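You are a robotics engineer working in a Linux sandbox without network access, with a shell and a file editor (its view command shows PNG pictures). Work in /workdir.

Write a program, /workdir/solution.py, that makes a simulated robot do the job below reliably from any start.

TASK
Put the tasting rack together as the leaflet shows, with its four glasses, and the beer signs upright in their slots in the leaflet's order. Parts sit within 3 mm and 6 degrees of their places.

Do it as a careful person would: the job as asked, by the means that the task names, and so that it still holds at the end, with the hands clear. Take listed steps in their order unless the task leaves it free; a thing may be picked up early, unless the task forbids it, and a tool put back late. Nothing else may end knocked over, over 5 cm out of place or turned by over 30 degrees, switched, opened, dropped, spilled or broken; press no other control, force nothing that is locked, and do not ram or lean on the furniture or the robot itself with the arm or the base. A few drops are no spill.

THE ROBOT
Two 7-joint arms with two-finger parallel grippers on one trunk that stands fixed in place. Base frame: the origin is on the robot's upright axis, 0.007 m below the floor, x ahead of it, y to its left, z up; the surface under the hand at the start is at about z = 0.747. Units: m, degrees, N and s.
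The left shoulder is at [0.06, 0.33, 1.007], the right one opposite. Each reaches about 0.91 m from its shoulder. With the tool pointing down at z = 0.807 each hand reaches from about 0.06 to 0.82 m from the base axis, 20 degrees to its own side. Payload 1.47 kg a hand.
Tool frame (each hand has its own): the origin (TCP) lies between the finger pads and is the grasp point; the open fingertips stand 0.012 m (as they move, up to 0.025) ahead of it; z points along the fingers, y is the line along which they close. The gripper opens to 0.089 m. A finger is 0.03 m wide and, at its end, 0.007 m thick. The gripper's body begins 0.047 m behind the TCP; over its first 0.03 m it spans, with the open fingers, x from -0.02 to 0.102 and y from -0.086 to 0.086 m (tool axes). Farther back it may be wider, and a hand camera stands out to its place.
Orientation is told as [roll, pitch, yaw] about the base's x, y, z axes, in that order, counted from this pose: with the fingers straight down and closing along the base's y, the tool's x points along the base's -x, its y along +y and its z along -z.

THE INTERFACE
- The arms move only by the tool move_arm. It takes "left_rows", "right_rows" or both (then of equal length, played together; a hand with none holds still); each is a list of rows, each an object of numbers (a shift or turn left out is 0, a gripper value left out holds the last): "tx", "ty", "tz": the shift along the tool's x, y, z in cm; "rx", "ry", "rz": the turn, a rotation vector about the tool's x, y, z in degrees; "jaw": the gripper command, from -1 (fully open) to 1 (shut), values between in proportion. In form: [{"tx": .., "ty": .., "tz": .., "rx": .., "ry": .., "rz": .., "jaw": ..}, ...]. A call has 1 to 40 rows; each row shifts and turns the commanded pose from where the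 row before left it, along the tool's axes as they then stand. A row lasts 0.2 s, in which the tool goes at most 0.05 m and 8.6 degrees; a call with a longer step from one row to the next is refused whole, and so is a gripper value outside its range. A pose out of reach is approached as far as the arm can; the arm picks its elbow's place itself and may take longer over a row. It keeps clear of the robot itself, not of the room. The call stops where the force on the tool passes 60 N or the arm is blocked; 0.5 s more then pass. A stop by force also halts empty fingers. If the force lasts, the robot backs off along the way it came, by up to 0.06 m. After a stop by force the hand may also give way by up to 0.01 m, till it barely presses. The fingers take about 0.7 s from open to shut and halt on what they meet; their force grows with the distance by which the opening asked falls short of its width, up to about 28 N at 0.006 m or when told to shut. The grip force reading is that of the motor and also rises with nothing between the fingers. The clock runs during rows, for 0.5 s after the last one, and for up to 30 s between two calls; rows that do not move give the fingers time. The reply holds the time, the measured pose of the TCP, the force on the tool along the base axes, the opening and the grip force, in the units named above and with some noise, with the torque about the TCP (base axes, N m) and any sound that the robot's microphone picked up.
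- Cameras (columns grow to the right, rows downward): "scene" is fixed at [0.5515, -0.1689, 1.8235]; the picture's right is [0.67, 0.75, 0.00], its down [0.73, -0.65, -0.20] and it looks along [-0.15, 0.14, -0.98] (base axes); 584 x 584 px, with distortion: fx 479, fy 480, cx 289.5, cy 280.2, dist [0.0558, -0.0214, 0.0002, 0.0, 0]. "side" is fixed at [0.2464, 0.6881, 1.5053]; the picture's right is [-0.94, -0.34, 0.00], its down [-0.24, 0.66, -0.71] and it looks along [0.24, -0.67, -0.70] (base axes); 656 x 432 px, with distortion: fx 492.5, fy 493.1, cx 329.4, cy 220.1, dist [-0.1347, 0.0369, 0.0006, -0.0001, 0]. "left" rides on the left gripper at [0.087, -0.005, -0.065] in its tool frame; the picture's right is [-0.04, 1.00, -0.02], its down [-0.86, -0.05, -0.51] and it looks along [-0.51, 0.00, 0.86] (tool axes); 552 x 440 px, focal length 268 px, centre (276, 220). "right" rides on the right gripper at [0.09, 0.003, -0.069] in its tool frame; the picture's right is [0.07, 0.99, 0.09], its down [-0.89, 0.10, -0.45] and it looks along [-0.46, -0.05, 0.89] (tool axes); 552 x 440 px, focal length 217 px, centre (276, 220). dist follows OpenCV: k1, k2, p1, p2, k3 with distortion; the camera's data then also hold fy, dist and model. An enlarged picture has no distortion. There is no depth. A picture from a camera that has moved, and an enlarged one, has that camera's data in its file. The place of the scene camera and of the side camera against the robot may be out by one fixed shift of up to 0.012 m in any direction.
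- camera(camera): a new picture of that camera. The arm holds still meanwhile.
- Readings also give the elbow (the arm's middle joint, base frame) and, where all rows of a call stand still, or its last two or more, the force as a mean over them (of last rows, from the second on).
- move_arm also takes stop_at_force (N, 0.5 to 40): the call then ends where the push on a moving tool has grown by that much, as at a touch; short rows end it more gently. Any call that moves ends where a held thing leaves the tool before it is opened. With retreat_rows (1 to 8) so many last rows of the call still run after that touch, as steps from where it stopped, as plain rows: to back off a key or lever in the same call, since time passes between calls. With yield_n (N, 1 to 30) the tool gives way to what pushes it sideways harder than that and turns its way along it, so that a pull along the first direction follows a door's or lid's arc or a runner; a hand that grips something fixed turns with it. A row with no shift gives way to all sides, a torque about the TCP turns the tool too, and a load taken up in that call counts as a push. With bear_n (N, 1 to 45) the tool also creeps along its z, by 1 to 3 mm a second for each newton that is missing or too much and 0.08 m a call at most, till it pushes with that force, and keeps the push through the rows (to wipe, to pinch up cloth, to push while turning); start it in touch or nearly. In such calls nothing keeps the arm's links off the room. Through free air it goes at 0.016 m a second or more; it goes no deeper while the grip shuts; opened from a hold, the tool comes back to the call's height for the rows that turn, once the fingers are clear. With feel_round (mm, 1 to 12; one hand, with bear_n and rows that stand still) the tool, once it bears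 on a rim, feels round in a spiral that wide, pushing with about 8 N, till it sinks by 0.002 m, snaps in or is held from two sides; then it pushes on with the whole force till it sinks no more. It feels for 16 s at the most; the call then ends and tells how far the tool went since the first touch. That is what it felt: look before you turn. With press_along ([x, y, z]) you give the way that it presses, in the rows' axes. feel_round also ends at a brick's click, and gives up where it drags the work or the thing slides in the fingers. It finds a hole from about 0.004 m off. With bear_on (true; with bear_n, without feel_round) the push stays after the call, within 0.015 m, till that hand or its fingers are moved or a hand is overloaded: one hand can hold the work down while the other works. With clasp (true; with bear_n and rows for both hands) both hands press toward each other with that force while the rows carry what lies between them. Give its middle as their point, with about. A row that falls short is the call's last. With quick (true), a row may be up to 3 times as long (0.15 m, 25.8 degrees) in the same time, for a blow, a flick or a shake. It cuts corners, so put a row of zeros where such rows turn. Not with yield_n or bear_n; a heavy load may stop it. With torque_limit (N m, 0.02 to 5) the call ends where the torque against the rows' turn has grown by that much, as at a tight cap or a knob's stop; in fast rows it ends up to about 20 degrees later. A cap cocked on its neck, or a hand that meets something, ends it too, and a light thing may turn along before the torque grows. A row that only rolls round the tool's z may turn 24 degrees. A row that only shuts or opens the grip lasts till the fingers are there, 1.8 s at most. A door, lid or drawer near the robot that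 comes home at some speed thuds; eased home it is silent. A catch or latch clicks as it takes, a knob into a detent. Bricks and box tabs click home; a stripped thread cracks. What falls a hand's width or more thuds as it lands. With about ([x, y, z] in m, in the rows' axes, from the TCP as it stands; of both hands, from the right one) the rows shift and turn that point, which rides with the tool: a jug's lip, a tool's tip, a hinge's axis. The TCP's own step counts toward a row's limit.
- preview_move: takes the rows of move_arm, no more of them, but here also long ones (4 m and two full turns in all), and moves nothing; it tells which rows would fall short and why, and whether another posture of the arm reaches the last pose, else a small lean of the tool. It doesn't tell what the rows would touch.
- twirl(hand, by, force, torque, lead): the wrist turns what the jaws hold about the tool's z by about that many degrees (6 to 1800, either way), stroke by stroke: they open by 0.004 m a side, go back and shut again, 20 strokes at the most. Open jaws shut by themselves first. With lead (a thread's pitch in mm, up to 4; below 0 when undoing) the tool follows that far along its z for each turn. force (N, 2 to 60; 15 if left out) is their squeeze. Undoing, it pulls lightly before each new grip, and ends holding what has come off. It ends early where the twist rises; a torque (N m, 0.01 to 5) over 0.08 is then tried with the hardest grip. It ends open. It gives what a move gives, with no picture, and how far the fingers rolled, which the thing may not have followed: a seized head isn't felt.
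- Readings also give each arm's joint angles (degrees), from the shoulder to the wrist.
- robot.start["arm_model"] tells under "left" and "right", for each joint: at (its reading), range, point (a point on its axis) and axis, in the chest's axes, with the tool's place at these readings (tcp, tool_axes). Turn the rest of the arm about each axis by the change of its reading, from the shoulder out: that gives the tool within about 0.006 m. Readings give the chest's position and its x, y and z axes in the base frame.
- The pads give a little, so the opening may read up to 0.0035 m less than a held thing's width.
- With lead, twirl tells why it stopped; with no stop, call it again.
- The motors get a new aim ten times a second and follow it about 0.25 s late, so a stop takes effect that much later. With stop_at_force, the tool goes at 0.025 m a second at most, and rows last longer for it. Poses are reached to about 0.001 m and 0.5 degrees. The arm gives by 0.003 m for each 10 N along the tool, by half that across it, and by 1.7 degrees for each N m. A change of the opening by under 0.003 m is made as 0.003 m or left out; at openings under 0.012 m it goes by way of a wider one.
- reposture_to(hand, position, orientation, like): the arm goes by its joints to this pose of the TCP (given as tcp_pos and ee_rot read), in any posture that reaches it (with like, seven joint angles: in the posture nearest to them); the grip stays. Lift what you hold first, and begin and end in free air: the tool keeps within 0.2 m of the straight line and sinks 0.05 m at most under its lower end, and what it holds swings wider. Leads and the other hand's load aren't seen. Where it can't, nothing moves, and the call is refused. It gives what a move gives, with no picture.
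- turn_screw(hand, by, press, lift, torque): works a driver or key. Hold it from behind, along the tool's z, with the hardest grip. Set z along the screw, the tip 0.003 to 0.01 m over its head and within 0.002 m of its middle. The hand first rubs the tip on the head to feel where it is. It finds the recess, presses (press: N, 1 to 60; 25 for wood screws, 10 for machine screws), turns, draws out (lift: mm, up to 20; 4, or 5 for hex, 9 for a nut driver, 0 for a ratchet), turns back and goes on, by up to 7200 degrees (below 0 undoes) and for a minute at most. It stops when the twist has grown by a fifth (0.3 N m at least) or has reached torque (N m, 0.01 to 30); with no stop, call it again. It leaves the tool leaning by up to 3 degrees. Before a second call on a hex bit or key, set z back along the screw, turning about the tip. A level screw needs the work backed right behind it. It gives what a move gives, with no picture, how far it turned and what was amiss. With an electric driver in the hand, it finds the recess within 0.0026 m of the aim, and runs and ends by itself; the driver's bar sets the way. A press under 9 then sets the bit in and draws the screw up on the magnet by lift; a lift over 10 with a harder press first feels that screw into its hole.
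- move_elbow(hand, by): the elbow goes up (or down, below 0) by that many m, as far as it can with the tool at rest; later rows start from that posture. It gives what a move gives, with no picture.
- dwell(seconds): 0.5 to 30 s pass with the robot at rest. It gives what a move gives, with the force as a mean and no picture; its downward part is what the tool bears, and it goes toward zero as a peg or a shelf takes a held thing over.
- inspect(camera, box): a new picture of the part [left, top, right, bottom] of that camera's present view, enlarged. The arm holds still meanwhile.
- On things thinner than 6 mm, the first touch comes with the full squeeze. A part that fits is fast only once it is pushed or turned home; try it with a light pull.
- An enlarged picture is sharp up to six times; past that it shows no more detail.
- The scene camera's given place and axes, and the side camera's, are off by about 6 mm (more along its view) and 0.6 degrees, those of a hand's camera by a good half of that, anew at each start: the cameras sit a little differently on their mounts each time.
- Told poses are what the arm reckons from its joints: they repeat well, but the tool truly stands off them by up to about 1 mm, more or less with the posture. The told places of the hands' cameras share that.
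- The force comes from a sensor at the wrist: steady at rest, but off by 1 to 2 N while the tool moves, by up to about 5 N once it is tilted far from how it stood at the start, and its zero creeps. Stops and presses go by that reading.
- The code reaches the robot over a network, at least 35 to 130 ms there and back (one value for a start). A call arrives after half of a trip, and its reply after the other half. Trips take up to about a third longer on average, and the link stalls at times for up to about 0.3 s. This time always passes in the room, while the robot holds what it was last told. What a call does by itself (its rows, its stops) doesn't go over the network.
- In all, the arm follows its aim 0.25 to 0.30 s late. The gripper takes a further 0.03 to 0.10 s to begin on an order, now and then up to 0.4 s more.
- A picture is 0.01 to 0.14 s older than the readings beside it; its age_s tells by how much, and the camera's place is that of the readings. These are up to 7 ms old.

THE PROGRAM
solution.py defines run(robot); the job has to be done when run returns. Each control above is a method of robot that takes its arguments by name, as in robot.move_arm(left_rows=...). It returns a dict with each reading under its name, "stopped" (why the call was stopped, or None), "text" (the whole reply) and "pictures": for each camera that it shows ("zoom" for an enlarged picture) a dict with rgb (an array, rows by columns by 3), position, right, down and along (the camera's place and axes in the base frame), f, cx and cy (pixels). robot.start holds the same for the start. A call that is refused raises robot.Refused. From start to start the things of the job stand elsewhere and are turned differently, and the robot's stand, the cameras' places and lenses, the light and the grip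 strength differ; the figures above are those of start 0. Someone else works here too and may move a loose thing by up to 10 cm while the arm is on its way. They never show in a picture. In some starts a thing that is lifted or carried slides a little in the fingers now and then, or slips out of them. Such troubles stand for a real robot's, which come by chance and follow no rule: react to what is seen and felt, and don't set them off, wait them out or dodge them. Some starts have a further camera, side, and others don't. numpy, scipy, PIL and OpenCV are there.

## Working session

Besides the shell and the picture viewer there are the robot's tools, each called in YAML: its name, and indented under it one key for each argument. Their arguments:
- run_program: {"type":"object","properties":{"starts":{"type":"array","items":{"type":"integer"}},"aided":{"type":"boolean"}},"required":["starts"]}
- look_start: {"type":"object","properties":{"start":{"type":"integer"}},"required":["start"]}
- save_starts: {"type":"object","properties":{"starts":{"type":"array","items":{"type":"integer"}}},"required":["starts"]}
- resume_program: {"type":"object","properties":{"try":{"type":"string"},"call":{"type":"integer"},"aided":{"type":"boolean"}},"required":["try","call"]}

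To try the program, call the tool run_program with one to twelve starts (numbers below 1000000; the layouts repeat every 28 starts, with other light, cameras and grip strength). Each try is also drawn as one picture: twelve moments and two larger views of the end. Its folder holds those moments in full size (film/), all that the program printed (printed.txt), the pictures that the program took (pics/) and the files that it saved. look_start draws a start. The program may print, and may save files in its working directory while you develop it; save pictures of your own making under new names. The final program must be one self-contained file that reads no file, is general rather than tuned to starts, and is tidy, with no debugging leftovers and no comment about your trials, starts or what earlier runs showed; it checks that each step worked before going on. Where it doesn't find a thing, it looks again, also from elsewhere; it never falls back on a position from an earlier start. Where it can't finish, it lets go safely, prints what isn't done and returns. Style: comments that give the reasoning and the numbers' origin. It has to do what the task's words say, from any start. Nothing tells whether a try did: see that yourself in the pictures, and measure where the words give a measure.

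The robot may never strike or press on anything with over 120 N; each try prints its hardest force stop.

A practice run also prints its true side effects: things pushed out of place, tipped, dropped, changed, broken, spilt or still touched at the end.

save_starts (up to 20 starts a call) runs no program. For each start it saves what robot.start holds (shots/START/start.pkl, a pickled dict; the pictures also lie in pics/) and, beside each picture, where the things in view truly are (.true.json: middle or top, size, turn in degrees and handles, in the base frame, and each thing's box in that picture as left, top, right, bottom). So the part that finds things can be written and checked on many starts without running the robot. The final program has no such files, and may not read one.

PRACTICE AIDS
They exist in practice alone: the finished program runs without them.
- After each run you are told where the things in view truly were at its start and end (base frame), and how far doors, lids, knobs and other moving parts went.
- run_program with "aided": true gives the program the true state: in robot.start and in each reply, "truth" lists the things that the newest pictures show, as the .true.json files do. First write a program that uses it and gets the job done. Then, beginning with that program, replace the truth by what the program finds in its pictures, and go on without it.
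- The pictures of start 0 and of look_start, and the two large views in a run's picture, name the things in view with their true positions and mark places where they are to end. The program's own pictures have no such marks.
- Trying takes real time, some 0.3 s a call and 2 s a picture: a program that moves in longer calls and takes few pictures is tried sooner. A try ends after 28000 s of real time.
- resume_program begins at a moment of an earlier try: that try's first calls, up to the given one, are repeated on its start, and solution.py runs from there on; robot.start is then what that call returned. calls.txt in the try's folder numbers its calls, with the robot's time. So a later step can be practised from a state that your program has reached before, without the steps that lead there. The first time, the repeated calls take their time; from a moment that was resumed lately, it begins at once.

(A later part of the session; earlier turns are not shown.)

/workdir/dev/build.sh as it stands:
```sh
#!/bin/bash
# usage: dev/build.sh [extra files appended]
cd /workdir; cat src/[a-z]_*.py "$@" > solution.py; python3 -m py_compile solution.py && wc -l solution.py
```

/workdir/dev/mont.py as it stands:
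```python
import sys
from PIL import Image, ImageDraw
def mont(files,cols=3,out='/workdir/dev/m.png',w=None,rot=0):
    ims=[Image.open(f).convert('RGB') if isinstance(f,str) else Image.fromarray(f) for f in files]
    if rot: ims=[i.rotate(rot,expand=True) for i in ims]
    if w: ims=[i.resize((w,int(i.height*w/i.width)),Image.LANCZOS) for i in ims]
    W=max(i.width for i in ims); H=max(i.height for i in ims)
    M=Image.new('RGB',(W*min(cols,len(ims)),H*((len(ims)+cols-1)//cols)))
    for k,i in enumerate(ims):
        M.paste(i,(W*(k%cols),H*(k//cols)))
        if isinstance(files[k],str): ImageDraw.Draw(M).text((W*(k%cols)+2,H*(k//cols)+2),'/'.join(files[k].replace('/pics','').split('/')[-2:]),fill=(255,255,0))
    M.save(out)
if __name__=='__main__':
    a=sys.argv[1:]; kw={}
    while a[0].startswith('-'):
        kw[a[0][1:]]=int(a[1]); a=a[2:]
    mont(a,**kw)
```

run_program:
  starts: [316,317,318,319,4711,12345,67890,131313,250001,424242,777777,999998]

```text
start 316: the program ran to its end; ended at 455 s after 247 calls; force stops 0; side effects: none; picture: runs/045_start316/film.png
truly, at the start (base frame, m): tasting paddle middle [0.409, -0.033, 0.743], turned -84.0 degrees; rack upright middle [0.348, -0.466, 0.772], turned 110.0 degrees; rack upright middle [0.442, -0.431, 0.772], turned 110.0 degrees; glass rail middle [0.656, -0.203, 0.749], turned -79.0 degrees; tasting glass middle [0.432, 0.317, 0.781], turned 89.0 degrees; tasting glass middle [0.555, 0.243, 0.781], turned 21.0 degrees; tasting glass middle [0.607, 0.351, 0.781], turned 21.0 degrees; tasting glass middle [0.709, 0.165, 0.781], turned -105.0 degrees; red beer sign middle [0.343, -0.382, 0.764], turned 110.0 degrees; green beer sign middle [0.392, -0.364, 0.764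], turned -70.0 degrees; yellow beer sign middle [0.294, -0.4, 0.764], turned -70.0 degrees; black beer sign middle [0.441, -0.347, 0.764], turned 110.0 degrees; slotted block middle [0.38, -0.406, 0.743], turned -70.0 degrees; wooden rest middle [0.619, -0.142, 0.741], turned -100.0 degrees; rack leaflet middle [0.85, -0.125, 0.871], turned -95.0 degrees
truly, at the end (base frame, m): 
The rack is complete.

start 317: the program ran to its end; ended at 517 s after 264 calls; force stops 0; side effects: none; picture: runs/045_start317/film.png
truly, at the start (base frame, m): tasting paddle middle [0.549, 0.047, 0.743], turned -83.0 degrees; rack upright middle [0.62, -0.327, 0.774], turned 99.0 degrees; rack upright middle [0.726, -0.311, 0.774], turned 99.0 degrees; glass rail middle [0.67, 0.066, 0.753], turned 93.0 degrees; tasting glass middle [0.537, 0.319, 0.783], turned 138.0 degrees; tasting glass middle [0.612, 0.372, 0.783], turned -149.0 degrees; tasting glass middle [0.406, 0.198, 0.783], turned 89.0 degrees; tasting glass middle [0.416, 0.345, 0.783], turned 126.0 degrees; red beer sign middle [0.632, -0.239, 0.766], turned 99.0 degrees; green beer sign middle [0.687, -0.23, 0.766], turned 99.0 degrees; yellow beer sign middle [0.743, -0.221, 0.766], turned 99.0 degrees; black beer sign middle [0.577, -0.247, 0.766], turned 99.0 degrees; slotted block middle [0.666, -0.271, 0.743], turned -81.0 degrees; wooden rest middle [0.686, 0.076, 0.74], turned -77.0 degrees
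truly, at the end (base frame, m): tasting paddle middle [0.549, 0.047, 0.743], turned -83.0 degrees; rack upright middle [0.547, 0.248, 0.774], turned 96.0 degrees; rack upright middle [0.584, -0.063, 0.774], turned 97.0 degrees; glass rail middle [0.565, 0.092, 0.802], turned 97.0 degrees; tasting glass middle [0.561, 0.127, 0.802], turned 142.0 degrees; tasting glass middle [0.579, -0.014, 0.802], turned -142.0 degrees; tasting glass middle [0.554, 0.197, 0.802], turned 96.0 degrees; tasting glass middle [0.57, 0.056, 0.802], turned 133.0 degrees; red beer sign middle [0.493, 0.19, 0.766], turned 97.0 degrees; green beer sign middle [0.502, 0.121, 0.766], turned 97.0 degrees; yellow beer sign middle [0.51, 0.05, 0.766], turned 97.0 degrees; black beer sign middle [0.519, -0.02, 0.766], turned 97.0 degrees; wooden rest middle [0.687, 0.077, 0.74], turned -77.0 degrees; slotted block middle [0.665, -0.272, 0.743], turned -81.0 degrees; rack leaflet middle [0.883, 0.194, 0.87], turned -92.0 degrees
Looking again: the glass is not where it should be.
The rack is complete.

start 318: the program ran to its end; ended at 495 s after 268 calls; force stops 0; side effects: none; picture: runs/045_start318/film.png
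truly, at the start (base frame, m): tasting paddle middle [0.514, 0.052, 0.743], turned -97.0 degrees; rack upright middle [0.397, -0.368, 0.774], turned 103.0 degrees; rack upright middle [0.5, -0.345, 0.774], turned 103.0 degrees; glass rail middle [0.653, 0.079, 0.753], turned 73.0 degrees; tasting glass middle [0.373, 0.165, 0.782], turned -114.0 degrees; tasting glass middle [0.474, 0.435, 0.782], turned 102.0 degrees; tasting glass middle [0.556, 0.348, 0.782], turned 66.0 degrees; tasting glass middle [0.674, 0.38, 0.782], turned -180.0 degrees; red beer sign middle [0.51, -0.256, 0.765], turned 103.0 degrees; green beer sign middle [0.35, -0.293, 0.765], turned 103.0 degrees; yellow beer sign middle [0.457, -0.268, 0.765], turned 103.0 degrees; black beer sign middle [0.403, -0.28, 0.765], turned 103.0 degrees; slotted block middle [0.438, -0.31, 0.743], turned -77.0 degrees; wooden rest middle [0.655, 0.064, 0.74], turned -94.0 degrees; rack leaflet middle [0.816, -0.02, 0.871], turned -100.0 degrees
truly, at the end (base frame, m): tasting paddle middle [0.514, 0.052, 0.743], turned -97.0 degrees; rack upright middle [0.559, 0.243, 0.774], turned -97.0 degrees; rack upright middle [0.521, -0.061, 0.774], turned 83.0 degrees; glass rail middle [0.54, 0.091, 0.801], turned 83.0 degrees; tasting glass middle [0.527, -0.012, 0.801], turned -122.0 degrees; tasting glass middle [0.544, 0.125, 0.801], turned 95.0 degrees; tasting glass middle [0.553, 0.193, 0.801], turned 59.0 degrees; tasting glass middle [0.535, 0.056, 0.801], turned 173.0 degrees; red beer sign middle [0.494, 0.201, 0.765], turned 82.0 degrees; green beer sign middle [0.486, 0.133, 0.765], turned 83.0 degrees; yellow beer sign middle [0.478, 0.064, 0.765], turned 83.0 degrees; black beer sign middle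 [0.469, -0.005, 0.765], turned 83.0 degrees; wooden rest middle [0.655, 0.064, 0.74], turned -94.0 degrees; rack leaflet middle [0.816, -0.02, 0.871], turned -100.0 degrees; slotted block middle [0.438, -0.31, 0.743], turned -77.0 degrees
Looking again: the paddle is not where it was.
Looking again: the glass is not where it should be.
The rack is complete.

start 319: the program ran to its end; ended at 487 s after 266 calls; force stops 0; side effects: none; picture: runs/045_start319/film.png
truly, at the start (base frame, m): tasting paddle middle [0.544, 0.017, 0.753], turned -103.0 degrees; rack upright middle [0.536, -0.321, 0.781], turned -96.0 degrees; rack upright middle [0.629, -0.333, 0.781], turned 82.0 degrees; glass rail middle [0.715, 0.045, 0.762], turned 61.0 degrees; tasting glass middle [0.749, 0.264, 0.788], turned 130.0 degrees; tasting glass middle [0.547, 0.347, 0.788], turned -112.0 degrees; tasting glass middle [0.46, 0.227, 0.788], turned 25.0 degrees; tasting glass middle [0.65, 0.394, 0.788], turned 5.0 degrees; red beer sign middle [0.616, -0.256, 0.773], turned -98.0 degrees; green beer sign middle [0.52, -0.243, 0.773], turned 82.0 degrees; yellow beer sign middle [0.568, -0.249, 0.773], turned 82.0 degrees; black beer sign middle [0.665, -0.262, 0.773], turned -98.0 degrees; slotted block middle [0.588, -0.285, 0.753], turned -98.0 degrees; wooden rest middle [0.691, 0.036, 0.751], turned -104.0 degrees
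truly, at the end (base frame, m): tasting paddle middle [0.545, 0.018, 0.753], turned -104.0 degrees; rack upright middle [0.604, 0.183, 0.781], turned -104.0 degrees; rack upright middle [0.54, -0.083, 0.781], turned 76.0 degrees; glass rail middle [0.572, 0.05, 0.805], turned 77.0 degrees; tasting glass middle [0.579, 0.08, 0.805], turned 116.0 degrees; tasting glass middle [0.593, 0.139, 0.805], turned -125.0 degrees; tasting glass middle [0.55, -0.041, 0.805], turned 16.0 degrees; tasting glass middle [0.565, 0.019, 0.805], turned -6.0 degrees; red beer sign middle [0.543, 0.152, 0.773], turned -104.0 degrees; green beer sign middle [0.528, 0.092, 0.773], turned 76.0 degrees; yellow beer sign middle [0.514, 0.032, 0.773], turned 76.0 degrees; black beer sign middle [0.499, -0.027, 0.773], turned -104.0 degrees; wooden rest middle [0.69, 0.037, 0.751], turned -104.0 degrees; slotted block middle [0.587, -0.285, 0.753], turned -97.0 degrees; rack leaflet middle [0.923, 0.045, 0.886], turned -96.0 degrees
Looking again: the sign did not come up.
The rack is complete.

start 4711: the program ran to its end; ended at 529 s after 264 calls; force stops 0; side effects: none; picture: runs/045_start4711/film.png
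truly, at the start (base frame, m): tasting paddle middle [0.542, 0.134, 0.744], turned -80.0 degrees; rack upright middle [0.673, -0.269, 0.772], turned 123.0 degrees; rack upright middle [0.753, -0.216, 0.772], turned 123.0 degrees; glass rail middle [0.667, 0.081, 0.754], turned 81.0 degrees; tasting glass middle [0.451, 0.544, 0.78], turned -91.0 degrees; tasting glass middle [0.571, 0.482, 0.78], turned -173.0 degrees; tasting glass middle [0.419, 0.173, 0.78], turned 168.0 degrees; tasting glass middle [0.499, 0.368, 0.78], turned 23.0 degrees; red beer sign middle [0.65, -0.192, 0.764], turned 123.0 degrees; green beer sign middle [0.608, -0.219, 0.764], turned 123.0 degrees; yellow beer sign middle [0.733, -0.137, 0.764], turned -57.0 degrees; black beer sign middle [0.692, -0.164, 0.764], turned -57.0 degrees; slotted block middle [0.689, -0.206, 0.744], turned -57.0 degrees; wooden rest middle [0.678, 0.083, 0.742], turned -80.0 degrees
truly, at the end (base frame, m): tasting paddle middle [0.543, 0.134, 0.744], turned -80.0 degrees; rack upright middle [0.531, 0.313, 0.772], turned 100.0 degrees; rack upright middle [0.58, 0.037, 0.772], turned 100.0 degrees; glass rail middle [0.556, 0.174, 0.797], turned 100.0 degrees; tasting glass middle [0.54, 0.268, 0.797], turned -81.0 degrees; tasting glass middle [0.573, 0.081, 0.797], turned -162.0 degrees; tasting glass middle [0.562, 0.143, 0.797], turned 179.0 degrees; tasting glass middle [0.551, 0.205, 0.797], turned 33.0 degrees; red beer sign middle [0.486, 0.26, 0.764], turned 100.0 degrees; green beer sign middle [0.497, 0.197, 0.764], turned 100.0 degrees; yellow beer sign middle [0.508, 0.134, 0.764], turned -79.0 degrees; black beer sign middle [0.52, 0.073, 0.764], turned -80.0 degrees; rack leaflet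 middle [0.839, 0.254, 0.87], turned -76.0 degrees; wooden rest middle [0.678, 0.082, 0.742], turned -80.0 degrees; slotted block middle [0.689, -0.207, 0.744], turned -56.0 degrees
The rack is complete.

start 12345: the program ran to its end; ended at 555 s after 290 calls; force stops 0; side effects: none; picture: runs/045_start12345/film.png
truly, at the start (base frame, m): tasting paddle middle [0.609, 0.094, 0.748], turned -96.0 degrees; rack upright middle [0.497, -0.319, 0.778], turned 85.0 degrees; rack upright middle [0.601, -0.328, 0.778], turned 85.0 degrees; glass rail middle [0.471, 0.015, 0.745], turned -87.0 degrees; tasting glass middle [0.878, 0.379, 0.787], turned 164.0 degrees; tasting glass middle [0.533, 0.585, 0.787], turned -149.0 degrees; tasting glass middle [0.566, 0.357, 0.787], turned -88.0 degrees; tasting glass middle [0.786, 0.286, 0.787], turned 32.0 degrees; red beer sign middle [0.583, -0.243, 0.77], turned -95.0 degrees; green beer sign middle [0.637, -0.247, 0.77], turned -95.0 degrees; yellow beer sign middle [0.529, -0.238, 0.77], turned -95.0 degrees; black beer sign middle [0.475, -0.234, 0.77], turned -95.0 degrees; slotted block middle [0.553, -0.277, 0.748], turned -95.0 degrees
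truly, at the end (base frame, m): tasting paddle middle [0.61, 0.096, 0.748], turned -96.0 degrees; rack upright middle [0.652, 0.287, 0.778], turned 84.0 degrees; rack upright middle [0.618, -0.016, 0.778], turned 84.0 degrees; glass rail middle [0.636, 0.135, 0.805], turned -96.0 degrees; tasting glass middle [0.632, 0.101, 0.805], turned 37.0 degrees; tasting glass middle [0.638, 0.169, 0.805], turned -156.0 degrees; tasting glass middle [0.623, 0.033, 0.805], turned -94.0 degrees; tasting glass middle [0.648, 0.238, 0.805], turned 85.0 degrees; red beer sign middle [0.589, 0.244, 0.77], turned -96.0 degrees; green beer sign middle [0.581, 0.176, 0.77], turned -97.0 degrees; yellow beer sign middle [0.573, 0.108, 0.77], turned -97.0 degrees; black beer sign middle [0.566, 0.039, 0.77], turned -96.0 degrees; slotted block middle [0.553, -0.277, 0.748], turned -95.0 degrees; wooden rest middle [0.759, 0.094, 0.744], turned -101.0 degrees; rack leaflet middle [0.958, 0.077, 0.88], turned -96.0 degrees
The rack is complete.

start 67890: the program ran to its end; ended at 465 s after 248 calls; force stops 0; side effects: none; picture: runs/045_start67890/film.png
truly, at the start (base frame, m): tasting paddle middle [0.578, -0.067, 0.743], turned -76.0 degrees; rack upright middle [0.694, -0.469, 0.772], turned 94.0 degrees; rack upright middle [0.797, -0.462, 0.772], turned 94.0 degrees; glass rail middle [0.714, -0.024, 0.752], turned -67.0 degrees; tasting glass middle [0.713, 0.252, 0.781], turned -32.0 degrees; tasting glass middle [0.416, 0.269, 0.781], turned -12.0 degrees; tasting glass middle [0.602, 0.36, 0.781], turned -128.0 degrees; tasting glass middle [0.54, 0.19, 0.781], turned -47.0 degrees; red beer sign middle [0.767, -0.381, 0.764], turned 94.0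 degrees; green beer sign middle [0.713, -0.385, 0.764], turned -86.0 degrees; yellow beer sign middle [0.82, -0.378, 0.764], turned 94.0 degrees; black beer sign middle [0.66, -0.389, 0.764], turned -86.0 degrees; wooden rest middle [0.73, -0.018, 0.74], turned -83.0 degrees; slotted block middle [0.742, -0.419, 0.743], turned -86.0 degrees
truly, at the end (base frame, m): tasting paddle middle [0.578, -0.067, 0.743], turned -76.0 degrees; rack upright middle [0.551, 0.123, 0.772], turned 104.0 degrees; rack upright middle [0.625, -0.167, 0.772], turned 104.0 degrees; glass rail middle [0.588, -0.022, 0.799], turned -76.0 degrees; tasting glass middle [0.614, -0.12, 0.799], turned -48.0 degrees; tasting glass middle [0.562, 0.077, 0.799], turned 3.0 degrees; tasting glass middle [0.579, 0.01, 0.799], turned -114.0 degrees; tasting glass middle [0.596, -0.056, 0.799], turned -33.0 degrees; red beer sign middle [0.507, 0.062, 0.764], turned 104.0 degrees; green beer sign middle [0.524, -0.003, 0.764], turned -76.0 degrees; yellow beer sign middle [0.541, -0.069, 0.764], turned 104.0 degrees; black beer sign middle [0.558, -0.135, 0.764], turned -76.0 degrees; wooden rest middle [0.729, -0.018, 0.74], turned -83.0 degrees; rack leaflet middle [0.904, 0.006, 0.858], turned -82.0 degrees; slotted block middle [0.742, -0.419, 0.743], turned -86.0 degrees
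The rack is complete.

start 131313: the program ran to its end; ended at 509 s after 257 calls; force stops 0; side effects: none; picture: runs/045_start131313/film.png
truly, at the start (base frame, m): tasting paddle middle [0.512, -0.002, 0.743], turned -88.0 degrees; rack upright middle [0.496, -0.355, 0.774], turned 43.0 degrees; rack upright middle [0.569, -0.432, 0.774], turned 43.0 degrees; glass rail middle [0.655, 0.078, 0.752], turned 82.0 degrees; tasting glass middle [0.389, 0.189, 0.782], turned -20.0 degrees; tasting glass middle [0.619, 0.299, 0.782], turned -134.0 degrees; tasting glass middle [0.345, 0.506, 0.782], turned -155.0 degrees; tasting glass middle [0.374, 0.326, 0.782], turned 148.0 degrees; yellow beer sign middle [0.575, -0.315, 0.765], turned 43.0 degrees; green beer sign middle [0.613, -0.355, 0.765], turned 43.0 degrees; red beer sign middle [0.537, -0.275, 0.765], turned -137.0 degrees; black beer sign middle [0.651, -0.395, 0.765], turned -137.0 degrees; slotted block middle [0.567, -0.36, 0.743], turned -137.0 degrees; wooden rest middle [0.643, 0.074, 0.739], turned -93.0 degrees
truly, at the end (base frame, m): tasting paddle middle [0.512, 0.0, 0.743], turned -88.0 degrees; rack upright middle [0.525, 0.198, 0.774], turned 92.0 degrees; rack upright middle [0.539, -0.111, 0.774], turned 93.0 degrees; glass rail middle [0.531, 0.043, 0.801], turned 93.0 degrees; tasting glass middle [0.53, 0.078, 0.801], turned -12.0 degrees; tasting glass middle [0.536, -0.063, 0.801], turned -132.0 degrees; tasting glass middle [0.527, 0.147, 0.801], turned -153.0 degrees; tasting glass middle [0.533, 0.008, 0.801], turned 120.0 degrees; yellow beer sign middle [0.467, 0.145, 0.765], turned 93.0 degrees; green beer sign middle [0.471, 0.076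, 0.765], turned 93.0 degrees; red beer sign middle [0.474, 0.006, 0.765], turned -88.0 degrees; black beer sign middle [0.477, -0.064, 0.765], turned -88.0 degrees; wooden rest middle [0.643, 0.073, 0.739], turned -93.0 degrees; rack leaflet middle [0.855, -0.029, 0.875], turned -93.0 degrees; slotted block middle [0.567, -0.36, 0.743], turned -136.0 degrees
Looking again: the glass is not where it should be.
The rack is complete.

start 250001: the program ran to its end; ended at 460 s after 241 calls; force stops 0; side effects: none; picture: runs/045_start250001/film.png
truly, at the start (base frame, m): tasting paddle middle [0.484, 0.042, 0.755], turned -102.0 degrees; rack upright middle [0.467, -0.326, 0.782], turned 92.0 degrees; rack upright middle [0.562, -0.322, 0.782], turned 92.0 degrees; glass rail middle [0.668, 0.104, 0.762], turned 99.0 degrees; tasting glass middle [0.423, 0.325, 0.79], turned -20.0 degrees; tasting glass middle [0.615, 0.566, 0.79], turned -17.0 degrees; tasting glass middle [0.352, 0.06, 0.79], turned -15.0 degrees; tasting glass middle [0.519, 0.389, 0.79], turned -119.0 degrees; red beer sign middle [0.536, -0.247, 0.775], turned 92.0 degrees; green beer sign middle [0.437, -0.251, 0.775], turned -87.0 degrees; yellow beer sign middle [0.585, -0.245, 0.775], turned 92.0 degrees; black beer sign middle [0.487, -0.249, 0.775], turned 92.0 degrees; slotted block middle [0.513, -0.281, 0.755], turned -88.0 degrees; wooden rest middle [0.636, 0.125, 0.753], turned 77.0 degrees
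truly, at the end (base frame, m): tasting paddle middle [0.484, 0.042, 0.755], turned -102.0 degrees; rack upright middle [0.54, 0.211, 0.782], turned 78.0 degrees; rack upright middle [0.481, -0.06, 0.782], turned 77.0 degrees; glass rail middle [0.511, 0.075, 0.807], turned 78.0 degrees; tasting glass middle [0.491, -0.017, 0.807], turned -33.0 degrees; tasting glass middle [0.518, 0.106, 0.807], turned -29.0 degrees; tasting glass middle [0.503, 0.044, 0.807], turned -28.0 degrees; tasting glass middle [0.529, 0.167, 0.807], turned -133.0 degrees; red beer sign middle [0.479, 0.179, 0.775], turned 78.0 degrees; green beer sign middle [0.465, 0.118, 0.775], turned -103.0 degrees; yellow beer sign middle [0.452, 0.056, 0.775], turned 77.0 degrees; black beer sign middle [0.439, -0.004, 0.775], turned 78.0 degrees; wooden rest middle [0.636, 0.125, 0.753], turned 77.0 degrees; slotted block middle [0.512, -0.281, 0.755], turned -87.0 degrees; rack leaflet middle [0.88, 0.103, 0.887], turned -89.0 degrees
Looking again: the upright slipped out of the fingers.
The rack is complete.

start 424242: the program ran to its end; ended at 503 s after 261 calls; force stops 0; side effects: none; picture: runs/045_start424242/film.png
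truly, at the start (base frame, m): tasting paddle middle [0.512, 0.123, 0.751], turned -79.0 degrees; rack upright middle [0.586, -0.212, 0.779], turned -87.0 degrees; rack upright middle [0.683, -0.209, 0.779], turned 92.0 degrees; glass rail middle [0.676, 0.188, 0.757], turned 103.0 degrees; tasting glass middle [0.595, 0.48, 0.787], turned 29.0 degrees; tasting glass middle [0.415, 0.484, 0.787], turned 7.0 degrees; tasting glass middle [0.457, 0.375, 0.787], turned 143.0 degrees; tasting glass middle [0.605, 0.592, 0.787], turned 131.0 degrees; red beer sign middle [0.607, -0.134, 0.771], turned -88.0 degrees; green beer sign middle [0.657, -0.132, 0.771], turned 92.0 degrees; yellow beer sign middle [0.708, -0.131, 0.771], turned -88.0 degrees; black beer sign middle [0.557, -0.135, 0.771], turned 92.0 degrees; slotted block middle [0.633, -0.167, 0.751], turned -88.0 degrees; wooden rest middle [0.634, 0.229, 0.748], turned -82.0 degrees
truly, at the end (base frame, m): tasting paddle middle [0.512, 0.124, 0.751], turned -79.0 degrees; rack upright middle [0.497, 0.304, 0.779], turned 101.0 degrees; rack upright middle [0.55, 0.027, 0.779], turned 101.0 degrees; glass rail middle [0.524, 0.166, 0.804], turned 101.0 degrees; tasting glass middle [0.542, 0.071, 0.804], turned 40.0 degrees; tasting glass middle [0.517, 0.196, 0.804], turned 18.0 degrees; tasting glass middle [0.505, 0.259, 0.804], turned 153.0 degrees; tasting glass middle [0.53, 0.133, 0.804], turned 142.0 degrees; red beer sign middle [0.452, 0.25, 0.771], turned -79.0 degrees; green beer sign middle [0.464, 0.187, 0.771], turned 101.0 degrees; yellow beer sign middle [0.477, 0.124, 0.771], turned -79.0 degrees; black beer sign middle [0.489, 0.062, 0.771], turned 101.0 degrees; wooden rest middle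 [0.634, 0.229, 0.748], turned -82.0 degrees; slotted block middle [0.634, -0.167, 0.751], turned -88.0 degrees; rack leaflet middle [0.867, 0.168, 0.872], turned -80.0 degrees
Looking again: the glass is not where it should be.
The rack is complete.

start 777777: the program ran to its end; ended at 509 s after 257 calls; force stops 0; side effects: none; picture: runs/045_start777777/film.png
truly, at the start (base frame, m): tasting paddle middle [0.512, -0.002, 0.743], turned -88.0 degrees; rack upright middle [0.496, -0.355, 0.774], turned 43.0 degrees; rack upright middle [0.569, -0.432, 0.774], turned 43.0 degrees; glass rail middle [0.655, 0.078, 0.752], turned 82.0 degrees; tasting glass middle [0.388, 0.189, 0.782], turned -20.0 degrees; tasting glass middle [0.619, 0.299, 0.782], turned -134.0 degrees; tasting glass middle [0.345, 0.506, 0.782], turned -155.0 degrees; tasting glass middle [0.374, 0.326, 0.782], turned 148.0 degrees; yellow beer sign middle [0.575, -0.315, 0.765], turned 43.0 degrees; green beer sign middle [0.613, -0.355, 0.765], turned 43.0 degrees; red beer sign middle [0.537, -0.275, 0.765], turned -137.0 degrees; black beer sign middle [0.651, -0.395, 0.765], turned -137.0 degrees; wooden rest middle [0.643, 0.074, 0.739], turned -93.0 degrees
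truly, at the end (base frame, m): tasting paddle middle [0.512, -0.002, 0.743], turned -87.0 degrees; rack upright middle [0.525, 0.197, 0.774], turned 93.0 degrees; rack upright middle [0.539, -0.113, 0.774], turned 93.0 degrees; glass rail middle [0.532, 0.041, 0.801], turned 93.0 degrees; tasting glass middle [0.533, 0.006, 0.801], turned -18.0 degrees; tasting glass middle [0.537, -0.064, 0.801], turned -131.0 degrees; tasting glass middle [0.527, 0.145, 0.801], turned -153.0 degrees; tasting glass middle [0.531, 0.076, 0.801], turned 121.0 degrees; yellow beer sign middle [0.468, 0.144, 0.765], turned 93.0 degrees; green beer sign middle [0.471, 0.074, 0.765], turned 93.0 degrees; red beer sign middle [0.474, 0.005, 0.765], turned -87.0 degrees; black beer sign middle [0.477, -0.065, 0.765], turned -87.0 degrees; wooden rest middle [0.644, 0.074, 0.739], turned -93.0 degrees; rack leaflet middle [0.855, -0.029, 0.875], turned -93.0 degrees; slotted block middle [0.567, -0.36, 0.743], turned -136.0 degrees
Looking again: the glass is not where it should be.
The rack is complete.

start 999998: the program ran to its end; ended at 476 s after 255 calls; force stops 0; side effects: none; picture: runs/045_start999998/film.png
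truly, at the start (base frame, m): tasting paddle middle [0.452, 0.122, 0.759], turned -89.0 degrees; rack upright middle [0.5, -0.246, 0.79], turned 64.0 degrees; rack upright middle [0.596, -0.289, 0.79], turned 66.0 degrees; glass rail middle [0.589, 0.151, 0.768], turned 106.0 degrees; tasting glass middle [0.392, 0.538, 0.798], turned 3.0 degrees; tasting glass middle [0.603, 0.387, 0.798], turned -52.0 degrees; tasting glass middle [0.503, 0.419, 0.798], turned -95.0 degrees; tasting glass middle [0.318, 0.338, 0.798], turned -77.0 degrees; red beer sign middle [0.507, -0.157, 0.781], turned 66.0 degrees; green beer sign middle [0.657, -0.223, 0.781], turned 66.0 degrees; yellow beer sign middle [0.557, -0.179, 0.781], turned -114.0 degrees; black beer sign middle [0.607, -0.201, 0.781], turned -114.0 degrees; slotted block middle [0.567, -0.224, 0.759], turned -114.0 degrees; wooden rest middle [0.597, 0.134, 0.756], turned -91.0 degrees; rack leaflet middle [0.815, 0.159, 0.891], turned -94.0 degrees
truly, at the end (base frame, m): tasting paddle middle [0.453, 0.122, 0.759], turned -89.0 degrees; rack upright middle [0.471, 0.319, 0.79], turned 91.0 degrees; rack upright middle [0.476, 0.011, 0.79], turned 91.0 degrees; glass rail middle [0.473, 0.165, 0.817], turned 91.0 degrees; tasting glass middle [0.472, 0.268, 0.817], turned 4.0 degrees; tasting glass middle [0.473, 0.129, 0.817], turned -47.0 degrees; tasting glass middle [0.474, 0.06, 0.817], turned -94.0 degrees; tasting glass middle [0.472, 0.2, 0.817], turned -136.0 degrees; red beer sign middle [0.413, 0.268, 0.781], turned 90.0 degrees; green beer sign middle [0.414, 0.199, 0.781], turned 90.0 degrees; yellow beer sign middle [0.415, 0.13, 0.781], turned -89.0 degrees; black beer sign middle [0.416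, 0.06, 0.781], turned -89.0 degrees; wooden rest middle [0.597, 0.134, 0.756], turned -91.0 degrees; rack leaflet middle [0.815, 0.159, 0.891], turned -94.0 degrees; slotted block middle [0.567, -0.224, 0.759], turned -114.0 degrees
The rack is complete.
```

View /workdir/runs/045_start316/film.png

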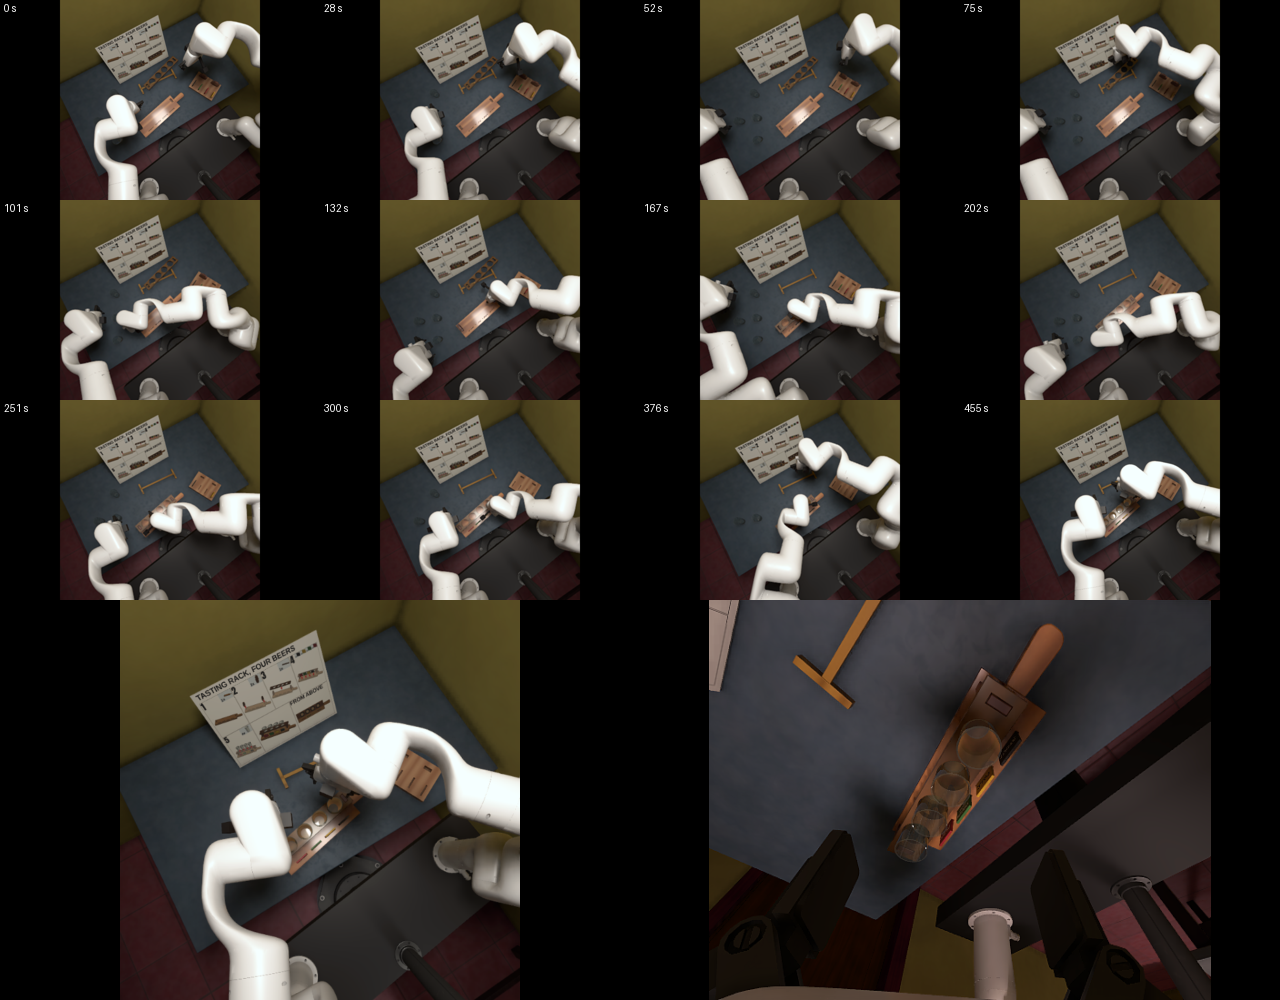

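```bash
cd /workdir && python3 dev/endcheck.py <<'E'
317|549 47 -83|547 248 96 584 -63 97|565 92 97|561 127 579 -14 554 197 570 56|r 493 190 97 g 502 121 97 y 510 50 97 b 519 -20 97
318|514 52 -97|559 243 -97 521 -61 83|540 91 83|527 -12 544 125 553 193 535 56|r 494 201 82 g 486 133 83 y 478 64 83 b 469 -5 83
319|545 18 -104|604 183 -104 540 -83 76|572 50 77|579 80 593 139 550 -41 565 19|r 543 152 -104 g 528 92 76 y 514 32 76 b 499 -27 -104
4711|543 134 -80|531 313 100 580 37 100|556 174 100|540 268 573 81 562 143 551 205|r 486 260 100 g 497 197 100 y 508 134 -79 b 520 73 -80
12345|610 96 -96|652 287 84 618 -16 84|636 135 -96|632 101 638 169 623 33 648 238|r 589 244 -96 g 581 176 -97 y 573 108 -97 b 566 39 -96
67890|578 -67 -76|551 123 104 625 -167 104|588 -22 -76|614 -120 562 77 579 10 596 -56|r 507 62 104 g 524 -3 -76 y 541 -69 104 b 558 -135 -76
131313|512 0 -88|525 198 92 539 -111 93|531 43 93|530 78 536 -63 527 147 533 8|y 467 145 93 g 471 76 93 r 474 6 -88 b 477 -64 -88
250001|484 42 -102|540 211 78 481 -60 77|511 75 78|491 -17 518 106 503 44 529 167|r 479 179 78 g 465 118 -103 y 452 56 77 b 439 -4 78
424242|512 124 -79|497 304 101 550 27 101|524 166 101|542 71 517 196 505 259 530 133|r 452 250 -79 g 464 187 101 y 477 124 -79 b 489 62 101
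777777|512 -2 -87|525 197 93 539 -113 93|532 41 93|533 6 537 -64 527 145 531 76|y 468 144 93 g 471 74 93 r 474 5 -87 b 477 -65 -87
999998|453 122 -89|471 319 91 476 11 91|473 165 91|472 268 473 129 474 60 472 200|r 413 268 90 g 414 199 90 y 415 130 -89 b 416 60 -89
E
tail -5 runs/045_start316/calls.txt | cut -c1-200; ls runs/045_start318/pics/*.png | sed 's/.*\///' | tr '\n' ' '
```

```text
317 max off 1.3 mm, 1 deg from handle: bygr layout 9
318 max off 0.8 mm, 1 deg from handle: bygr layout 10
319 max off 1.0 mm, 1 deg from handle: bygr layout 11
4711 max off 1.5 mm, 1 deg from handle: bygr layout 7
12345 max off 1.3 mm, 1 deg from handle: bygr layout 25
67890 max off 1.3 mm, 0 deg from handle: bygr layout 18
131313 max off 1.3 mm, 1 deg from handle: brgy layout 21
250001 max off 1.9 mm, 1 deg from handle: bygr layout 17
424242 max off 1.2 mm, 0 deg from handle: bygr layout 14
777777 max off 1.5 mm, 0 deg from handle: brgy layout 21
999998 max off 1.4 mm, 1 deg from handle: bygr layout 6
243 445.8 s inspect
244 452.2 s move_arm
245 454.7 s move_arm
246 454.7 s inspect
247 454.8 s inspect
000_left.png 000_right.png 000_scene.png 000_side.png 007_zoom.png 011_zoom.png 013_zoom.png 016_zoom.png 021_zoom.png 023_zoom.png 026_zoom.png 028_zoom.png 031_left.png 033_right.png 034_scene.png 037_zoom.png 038_zoom.png 039_zoom.png 040_zoom.png 043_zoom.png 047_zoom.png 055_zoom.png 056_zoom.png 063_zoom.png 064_zoom.png 070_zoom.png 079_zoom.png 080_zoom.png 087_zoom.png 088_zoom.png 092_zoom.png 101_zoom.png 108_zoom.png 109_zoom.png 114_left.png 115_scene.png 121_zoom.png 128_zoom.png 129_zoom.png 133_zoom.png 134_zoom.png 141_zoom.png 142_zoom.png 145_zoom.png 152_zoom.png 153_zoom.png 158_zoom.png 159_zoom.png 166_zoom.png 167_zoom.png 170_zoom.png 171_zoom.png 178_zoom.png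 179_zoom.png 186_zoom.png 187_zoom.png 189_zoom.png 196_zoom.png 197_zoom.png 203_zoom.png 204_zoom.png 208_zoom.png 215_zoom.png 216_zoom.png 222_zoom.png 223_zoom.png 227_left.png 228_scene.png 230_zoom.png 231_zoom.png 232_zoom.png 233_zoom.png 235_zoom.png 242_zoom.png 243_zoom.png 249_zoom.png 250_zoom.png 252_zoom.png 259_zoom.png 260_zoom.png 267_zoom.png 268_zoom.png 270_zoom.png 273_zoom.png 274_zoom.png 275_zoom.png 276_zoom.png 278_zoom.png 279_zoom.png 280_zoom.png 281_zoom.png 282_zoom.png 283_zoom.png 286_zoom.png 293_zoom.png 294_zoom.png 300_zoom.png 301_zoom.png 305_zoom.png 306_zoom.png 
```

```bash
cd /workdir && python3 dev/mont.py -cols 3 -w 480 runs/045_start318/pics/{101,108,109,121,128,129}_zoom.png; sed -n 86,125p runs/045_start318/calls.txt | cut -c1-60 | tr '\n' ';'
```

```text
86 174.2 s move_arm;87 175.6 s move_arm;88 175.7 s inspect;89 175.8 s inspect;90 177.4 s reposture_to;91 178.6 s reposture_to;92 185.7 s move_arm;93 185.7 s camera;94 185.8 s camera;95 188.1 s reposture_to;96 189.2 s reposture_to;97 192.3 s move_arm;98 198.0 s move_arm;99 198.1 s inspect;100 199.6 s move_arm;101 202.7 s move_arm;102 204.3 s move_arm;103 205.7 s move_arm;104 211.0 s move_arm;105 211.3 s inspect;106 211.4 s inspect;107 213.2 s move_arm;108 215.4 s move_arm;109 216.6 s move_arm;110 216.7 s inspect;111 216.8 s inspect;112 218.1 s move_arm;113 220.7 s move_arm;114 222.3 s move_arm;115 224.1 s move_arm;116 225.9 s move_arm;117 226.0 s inspect;118 226.1 s inspect;119 228.5 s reposture_to;120 233.4 s move_arm;121 233.5 s inspect;122 235.0 s move_arm;123 238.1 s move_arm;124 240.2 s move_arm;125 241.7 s move_arm;
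```

View /workdir/dev/m.png

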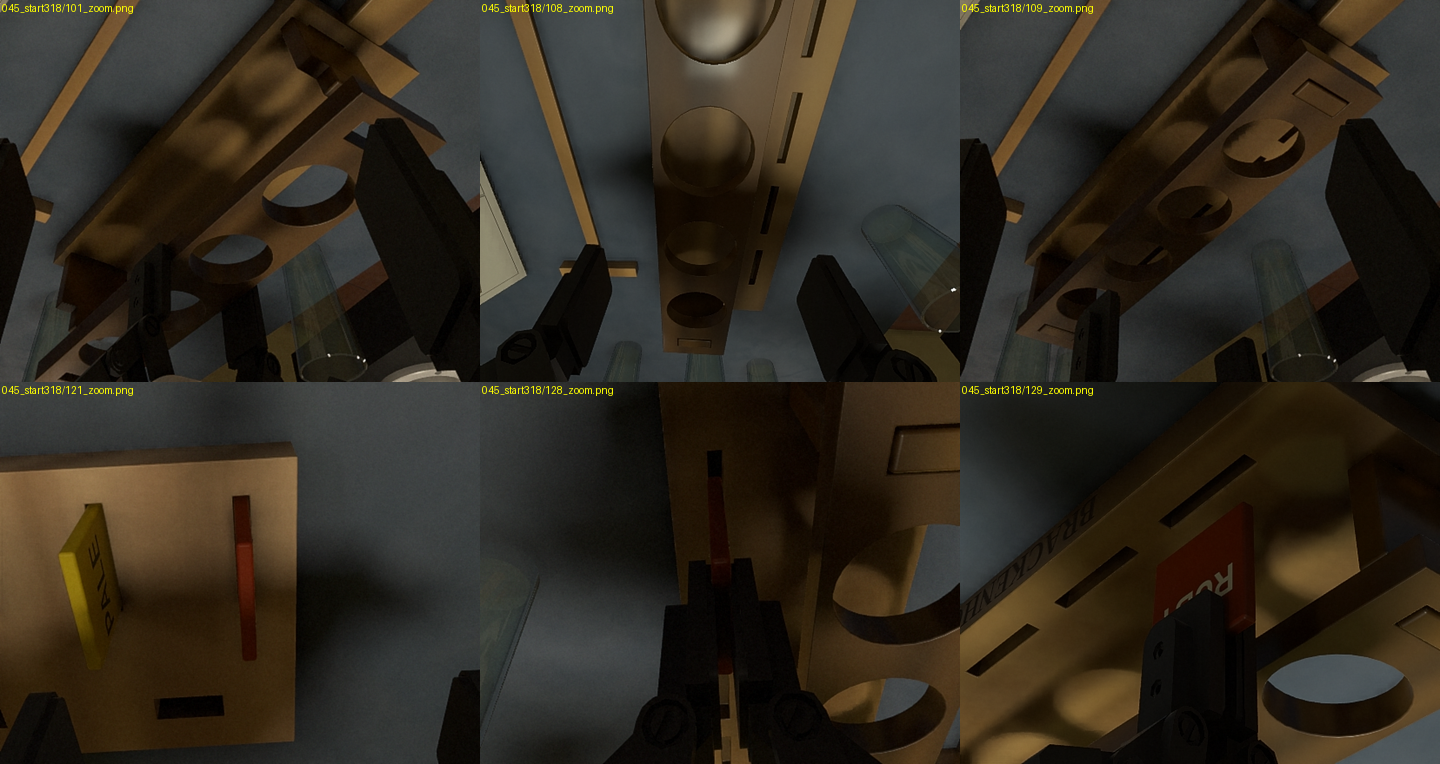

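```bash
cd /workdir && python3 dev/mont.py -cols 3 -w 480 runs/045_start318/pics/{216,222,223}_zoom.png; sed -n '/^def support/,/^def /p' src/c_fit.py; sed -n '/^def shaded/,/^def /p' solution.py
```

```text
def support(views, body, others=()):
    """The share of a body's visible edges that the pictures confirm, and their number."""
    found = [Edges(view, body, others, 12) for view in views]
    count = sum(edges.count for edges in found)
    if not count:
        return 0.0, 0
    weight = np.sqrt(np.concatenate([edges.weight for edges in found]))
    return np.concatenate([edges.matched() for edges in found]) @ weight / weight.sum(), count


def best_guess(strength, slopes, weight, origin, reach, rng):
def shaded(views, boxes, margin=0.004):
    """The pictures, with what these boxes cover counted as unseen."""
    copies = [copy.copy(view) for view in views]
    for view in copies:
        view.screens = view.screens + [(T, half + margin) for T, half in boxes]
    return copies


def evolve(rate, low, high, scatter):
```

View /workdir/dev/m.png

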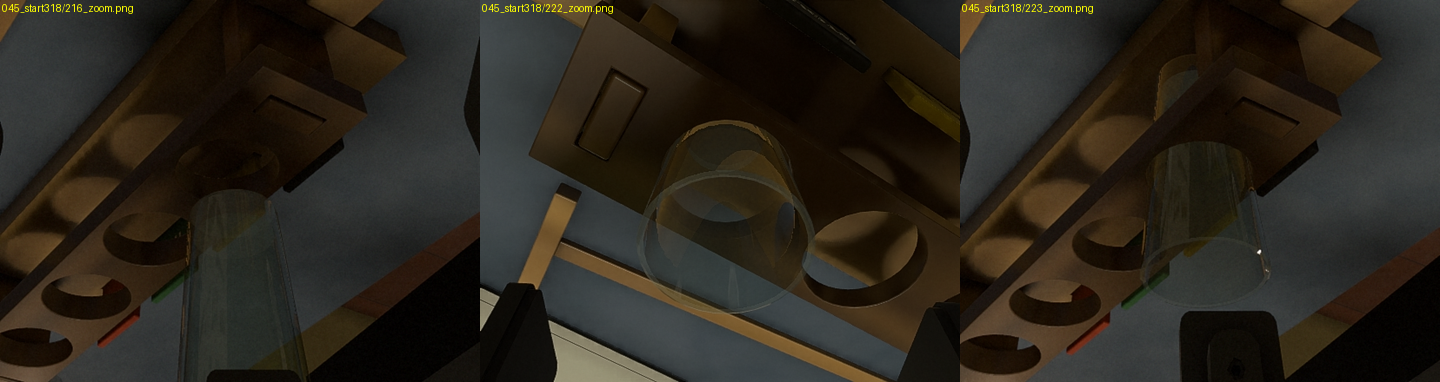

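```bash
cd /workdir && cmp solution.py bak/solution_044.py && cat > solution.py <<'E'
def run(robot):
    seen = {}
    for c in ('scene', 'left', 'right'):
        for t in robot.camera(camera=c).get('truth') or []:
            seen[t['name'], tuple(t['centre'])] = (t['yaw'], t['tilt'])
    for k, v in sorted(seen.items()):
        print(k, v)
E
```

```text
(no output)
```

resume_program:
  try: "045_start316"
  call: 247
  aided: true

```text
start 316: the program ran to its end; ended at 455 s after 3 calls; force stops 0; side effects: none; picture: runs/046_start316/film.png
truly, at the start (base frame, m): tasting paddle middle [0.409, -0.033, 0.743], turned -84.0 degrees; rack upright middle [0.348, -0.466, 0.772], turned 110.0 degrees; rack upright middle [0.442, -0.431, 0.772], turned 110.0 degrees; glass rail middle [0.656, -0.203, 0.749], turned -79.0 degrees; tasting glass middle [0.432, 0.317, 0.781], turned 89.0 degrees; tasting glass middle [0.555, 0.243, 0.781], turned 21.0 degrees; tasting glass middle [0.607, 0.351, 0.781], turned 21.0 degrees; tasting glass middle [0.709, 0.165, 0.781], turned -105.0 degrees; red beer sign middle [0.343, -0.382, 0.764], turned 110.0 degrees; green beer sign middle [0.392, -0.364, 0.764], turned -70.0 degrees; yellow beer sign middle [0.294, -0.4, 0.764], turned -70.0 degrees; black beer sign middle [0.441, -0.347, 0.764], turned 110.0 degrees; slotted block middle [0.38, -0.406, 0.743], turned -70.0 degrees; wooden rest middle [0.619, -0.142, 0.741], turned -100.0 degrees; rack leaflet middle [0.85, -0.125, 0.871], turned -95.0 degrees
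truly, at the end (base frame, m):
```

```bash
cd /workdir && dev/build.sh && cmp solution.py bak/solution_044.py && echo restored
```

```text
2696 solution.py
restored
```

```bash
cd /workdir && cat runs/046_start316/printed.txt | head; cat > solution.py <<'E'
def run(robot):
    up = [{"tz": -2}] * 2
    robot.move_arm(left_rows=up, right_rows=up)
    seen = {}
    for c in ('scene', 'left', 'right'):
        for t in robot.camera(camera=c).get('truth') or []:
            seen[t['name'], tuple(t['centre'])] = (t['yaw'], t['tilt'])
    print(len(seen), sorted({v[1] for v in seen.values()}))
E
```

```text
(no output)
```

resume_program:
  try: "045_start316"
  call: 247
  aided: true

```text
start 316: the program ran to its end; ended at 456 s after 4 calls; force stops 0; side effects: none; picture: runs/047_start316/film.png
truly, at the start (base frame, m): tasting paddle middle [0.409, -0.033, 0.743], turned -84.0 degrees; rack upright middle [0.348, -0.466, 0.772], turned 110.0 degrees; rack upright middle [0.442, -0.431, 0.772], turned 110.0 degrees; glass rail middle [0.656, -0.203, 0.749], turned -79.0 degrees; tasting glass middle [0.432, 0.317, 0.781], turned 89.0 degrees; tasting glass middle [0.555, 0.243, 0.781], turned 21.0 degrees; tasting glass middle [0.607, 0.351, 0.781], turned 21.0 degrees; tasting glass middle [0.709, 0.165, 0.781], turned -105.0 degrees; red beer sign middle [0.343, -0.382, 0.764], turned 110.0 degrees; green beer sign middle [0.392, -0.364, 0.764], turned -70.0 degrees; yellow beer sign middle [0.294, -0.4, 0.764], turned -70.0 degrees; black beer sign middle [0.441, -0.347, 0.764], turned 110.0 degrees; slotted block middle [0.38, -0.406, 0.743], turned -70.0 degrees; wooden rest middle [0.619, -0.142, 0.741], turned -100.0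 degrees; rack leaflet middle [0.85, -0.125, 0.871], turned -95.0 degrees
truly, at the end (base frame, m): 
0 []
```

```bash
cd /workdir && dev/build.sh && cmp solution.py bak/solution_044.py && echo restored; python3 dev/mont.py -cols 3 -w 520 $(ls runs/045_start316/pics/*zoom.png | tail -4) $(ls runs/045_start316/pics/*zoom.png | tail -14 | head -2)
```

```text
2696 solution.py
restored
```

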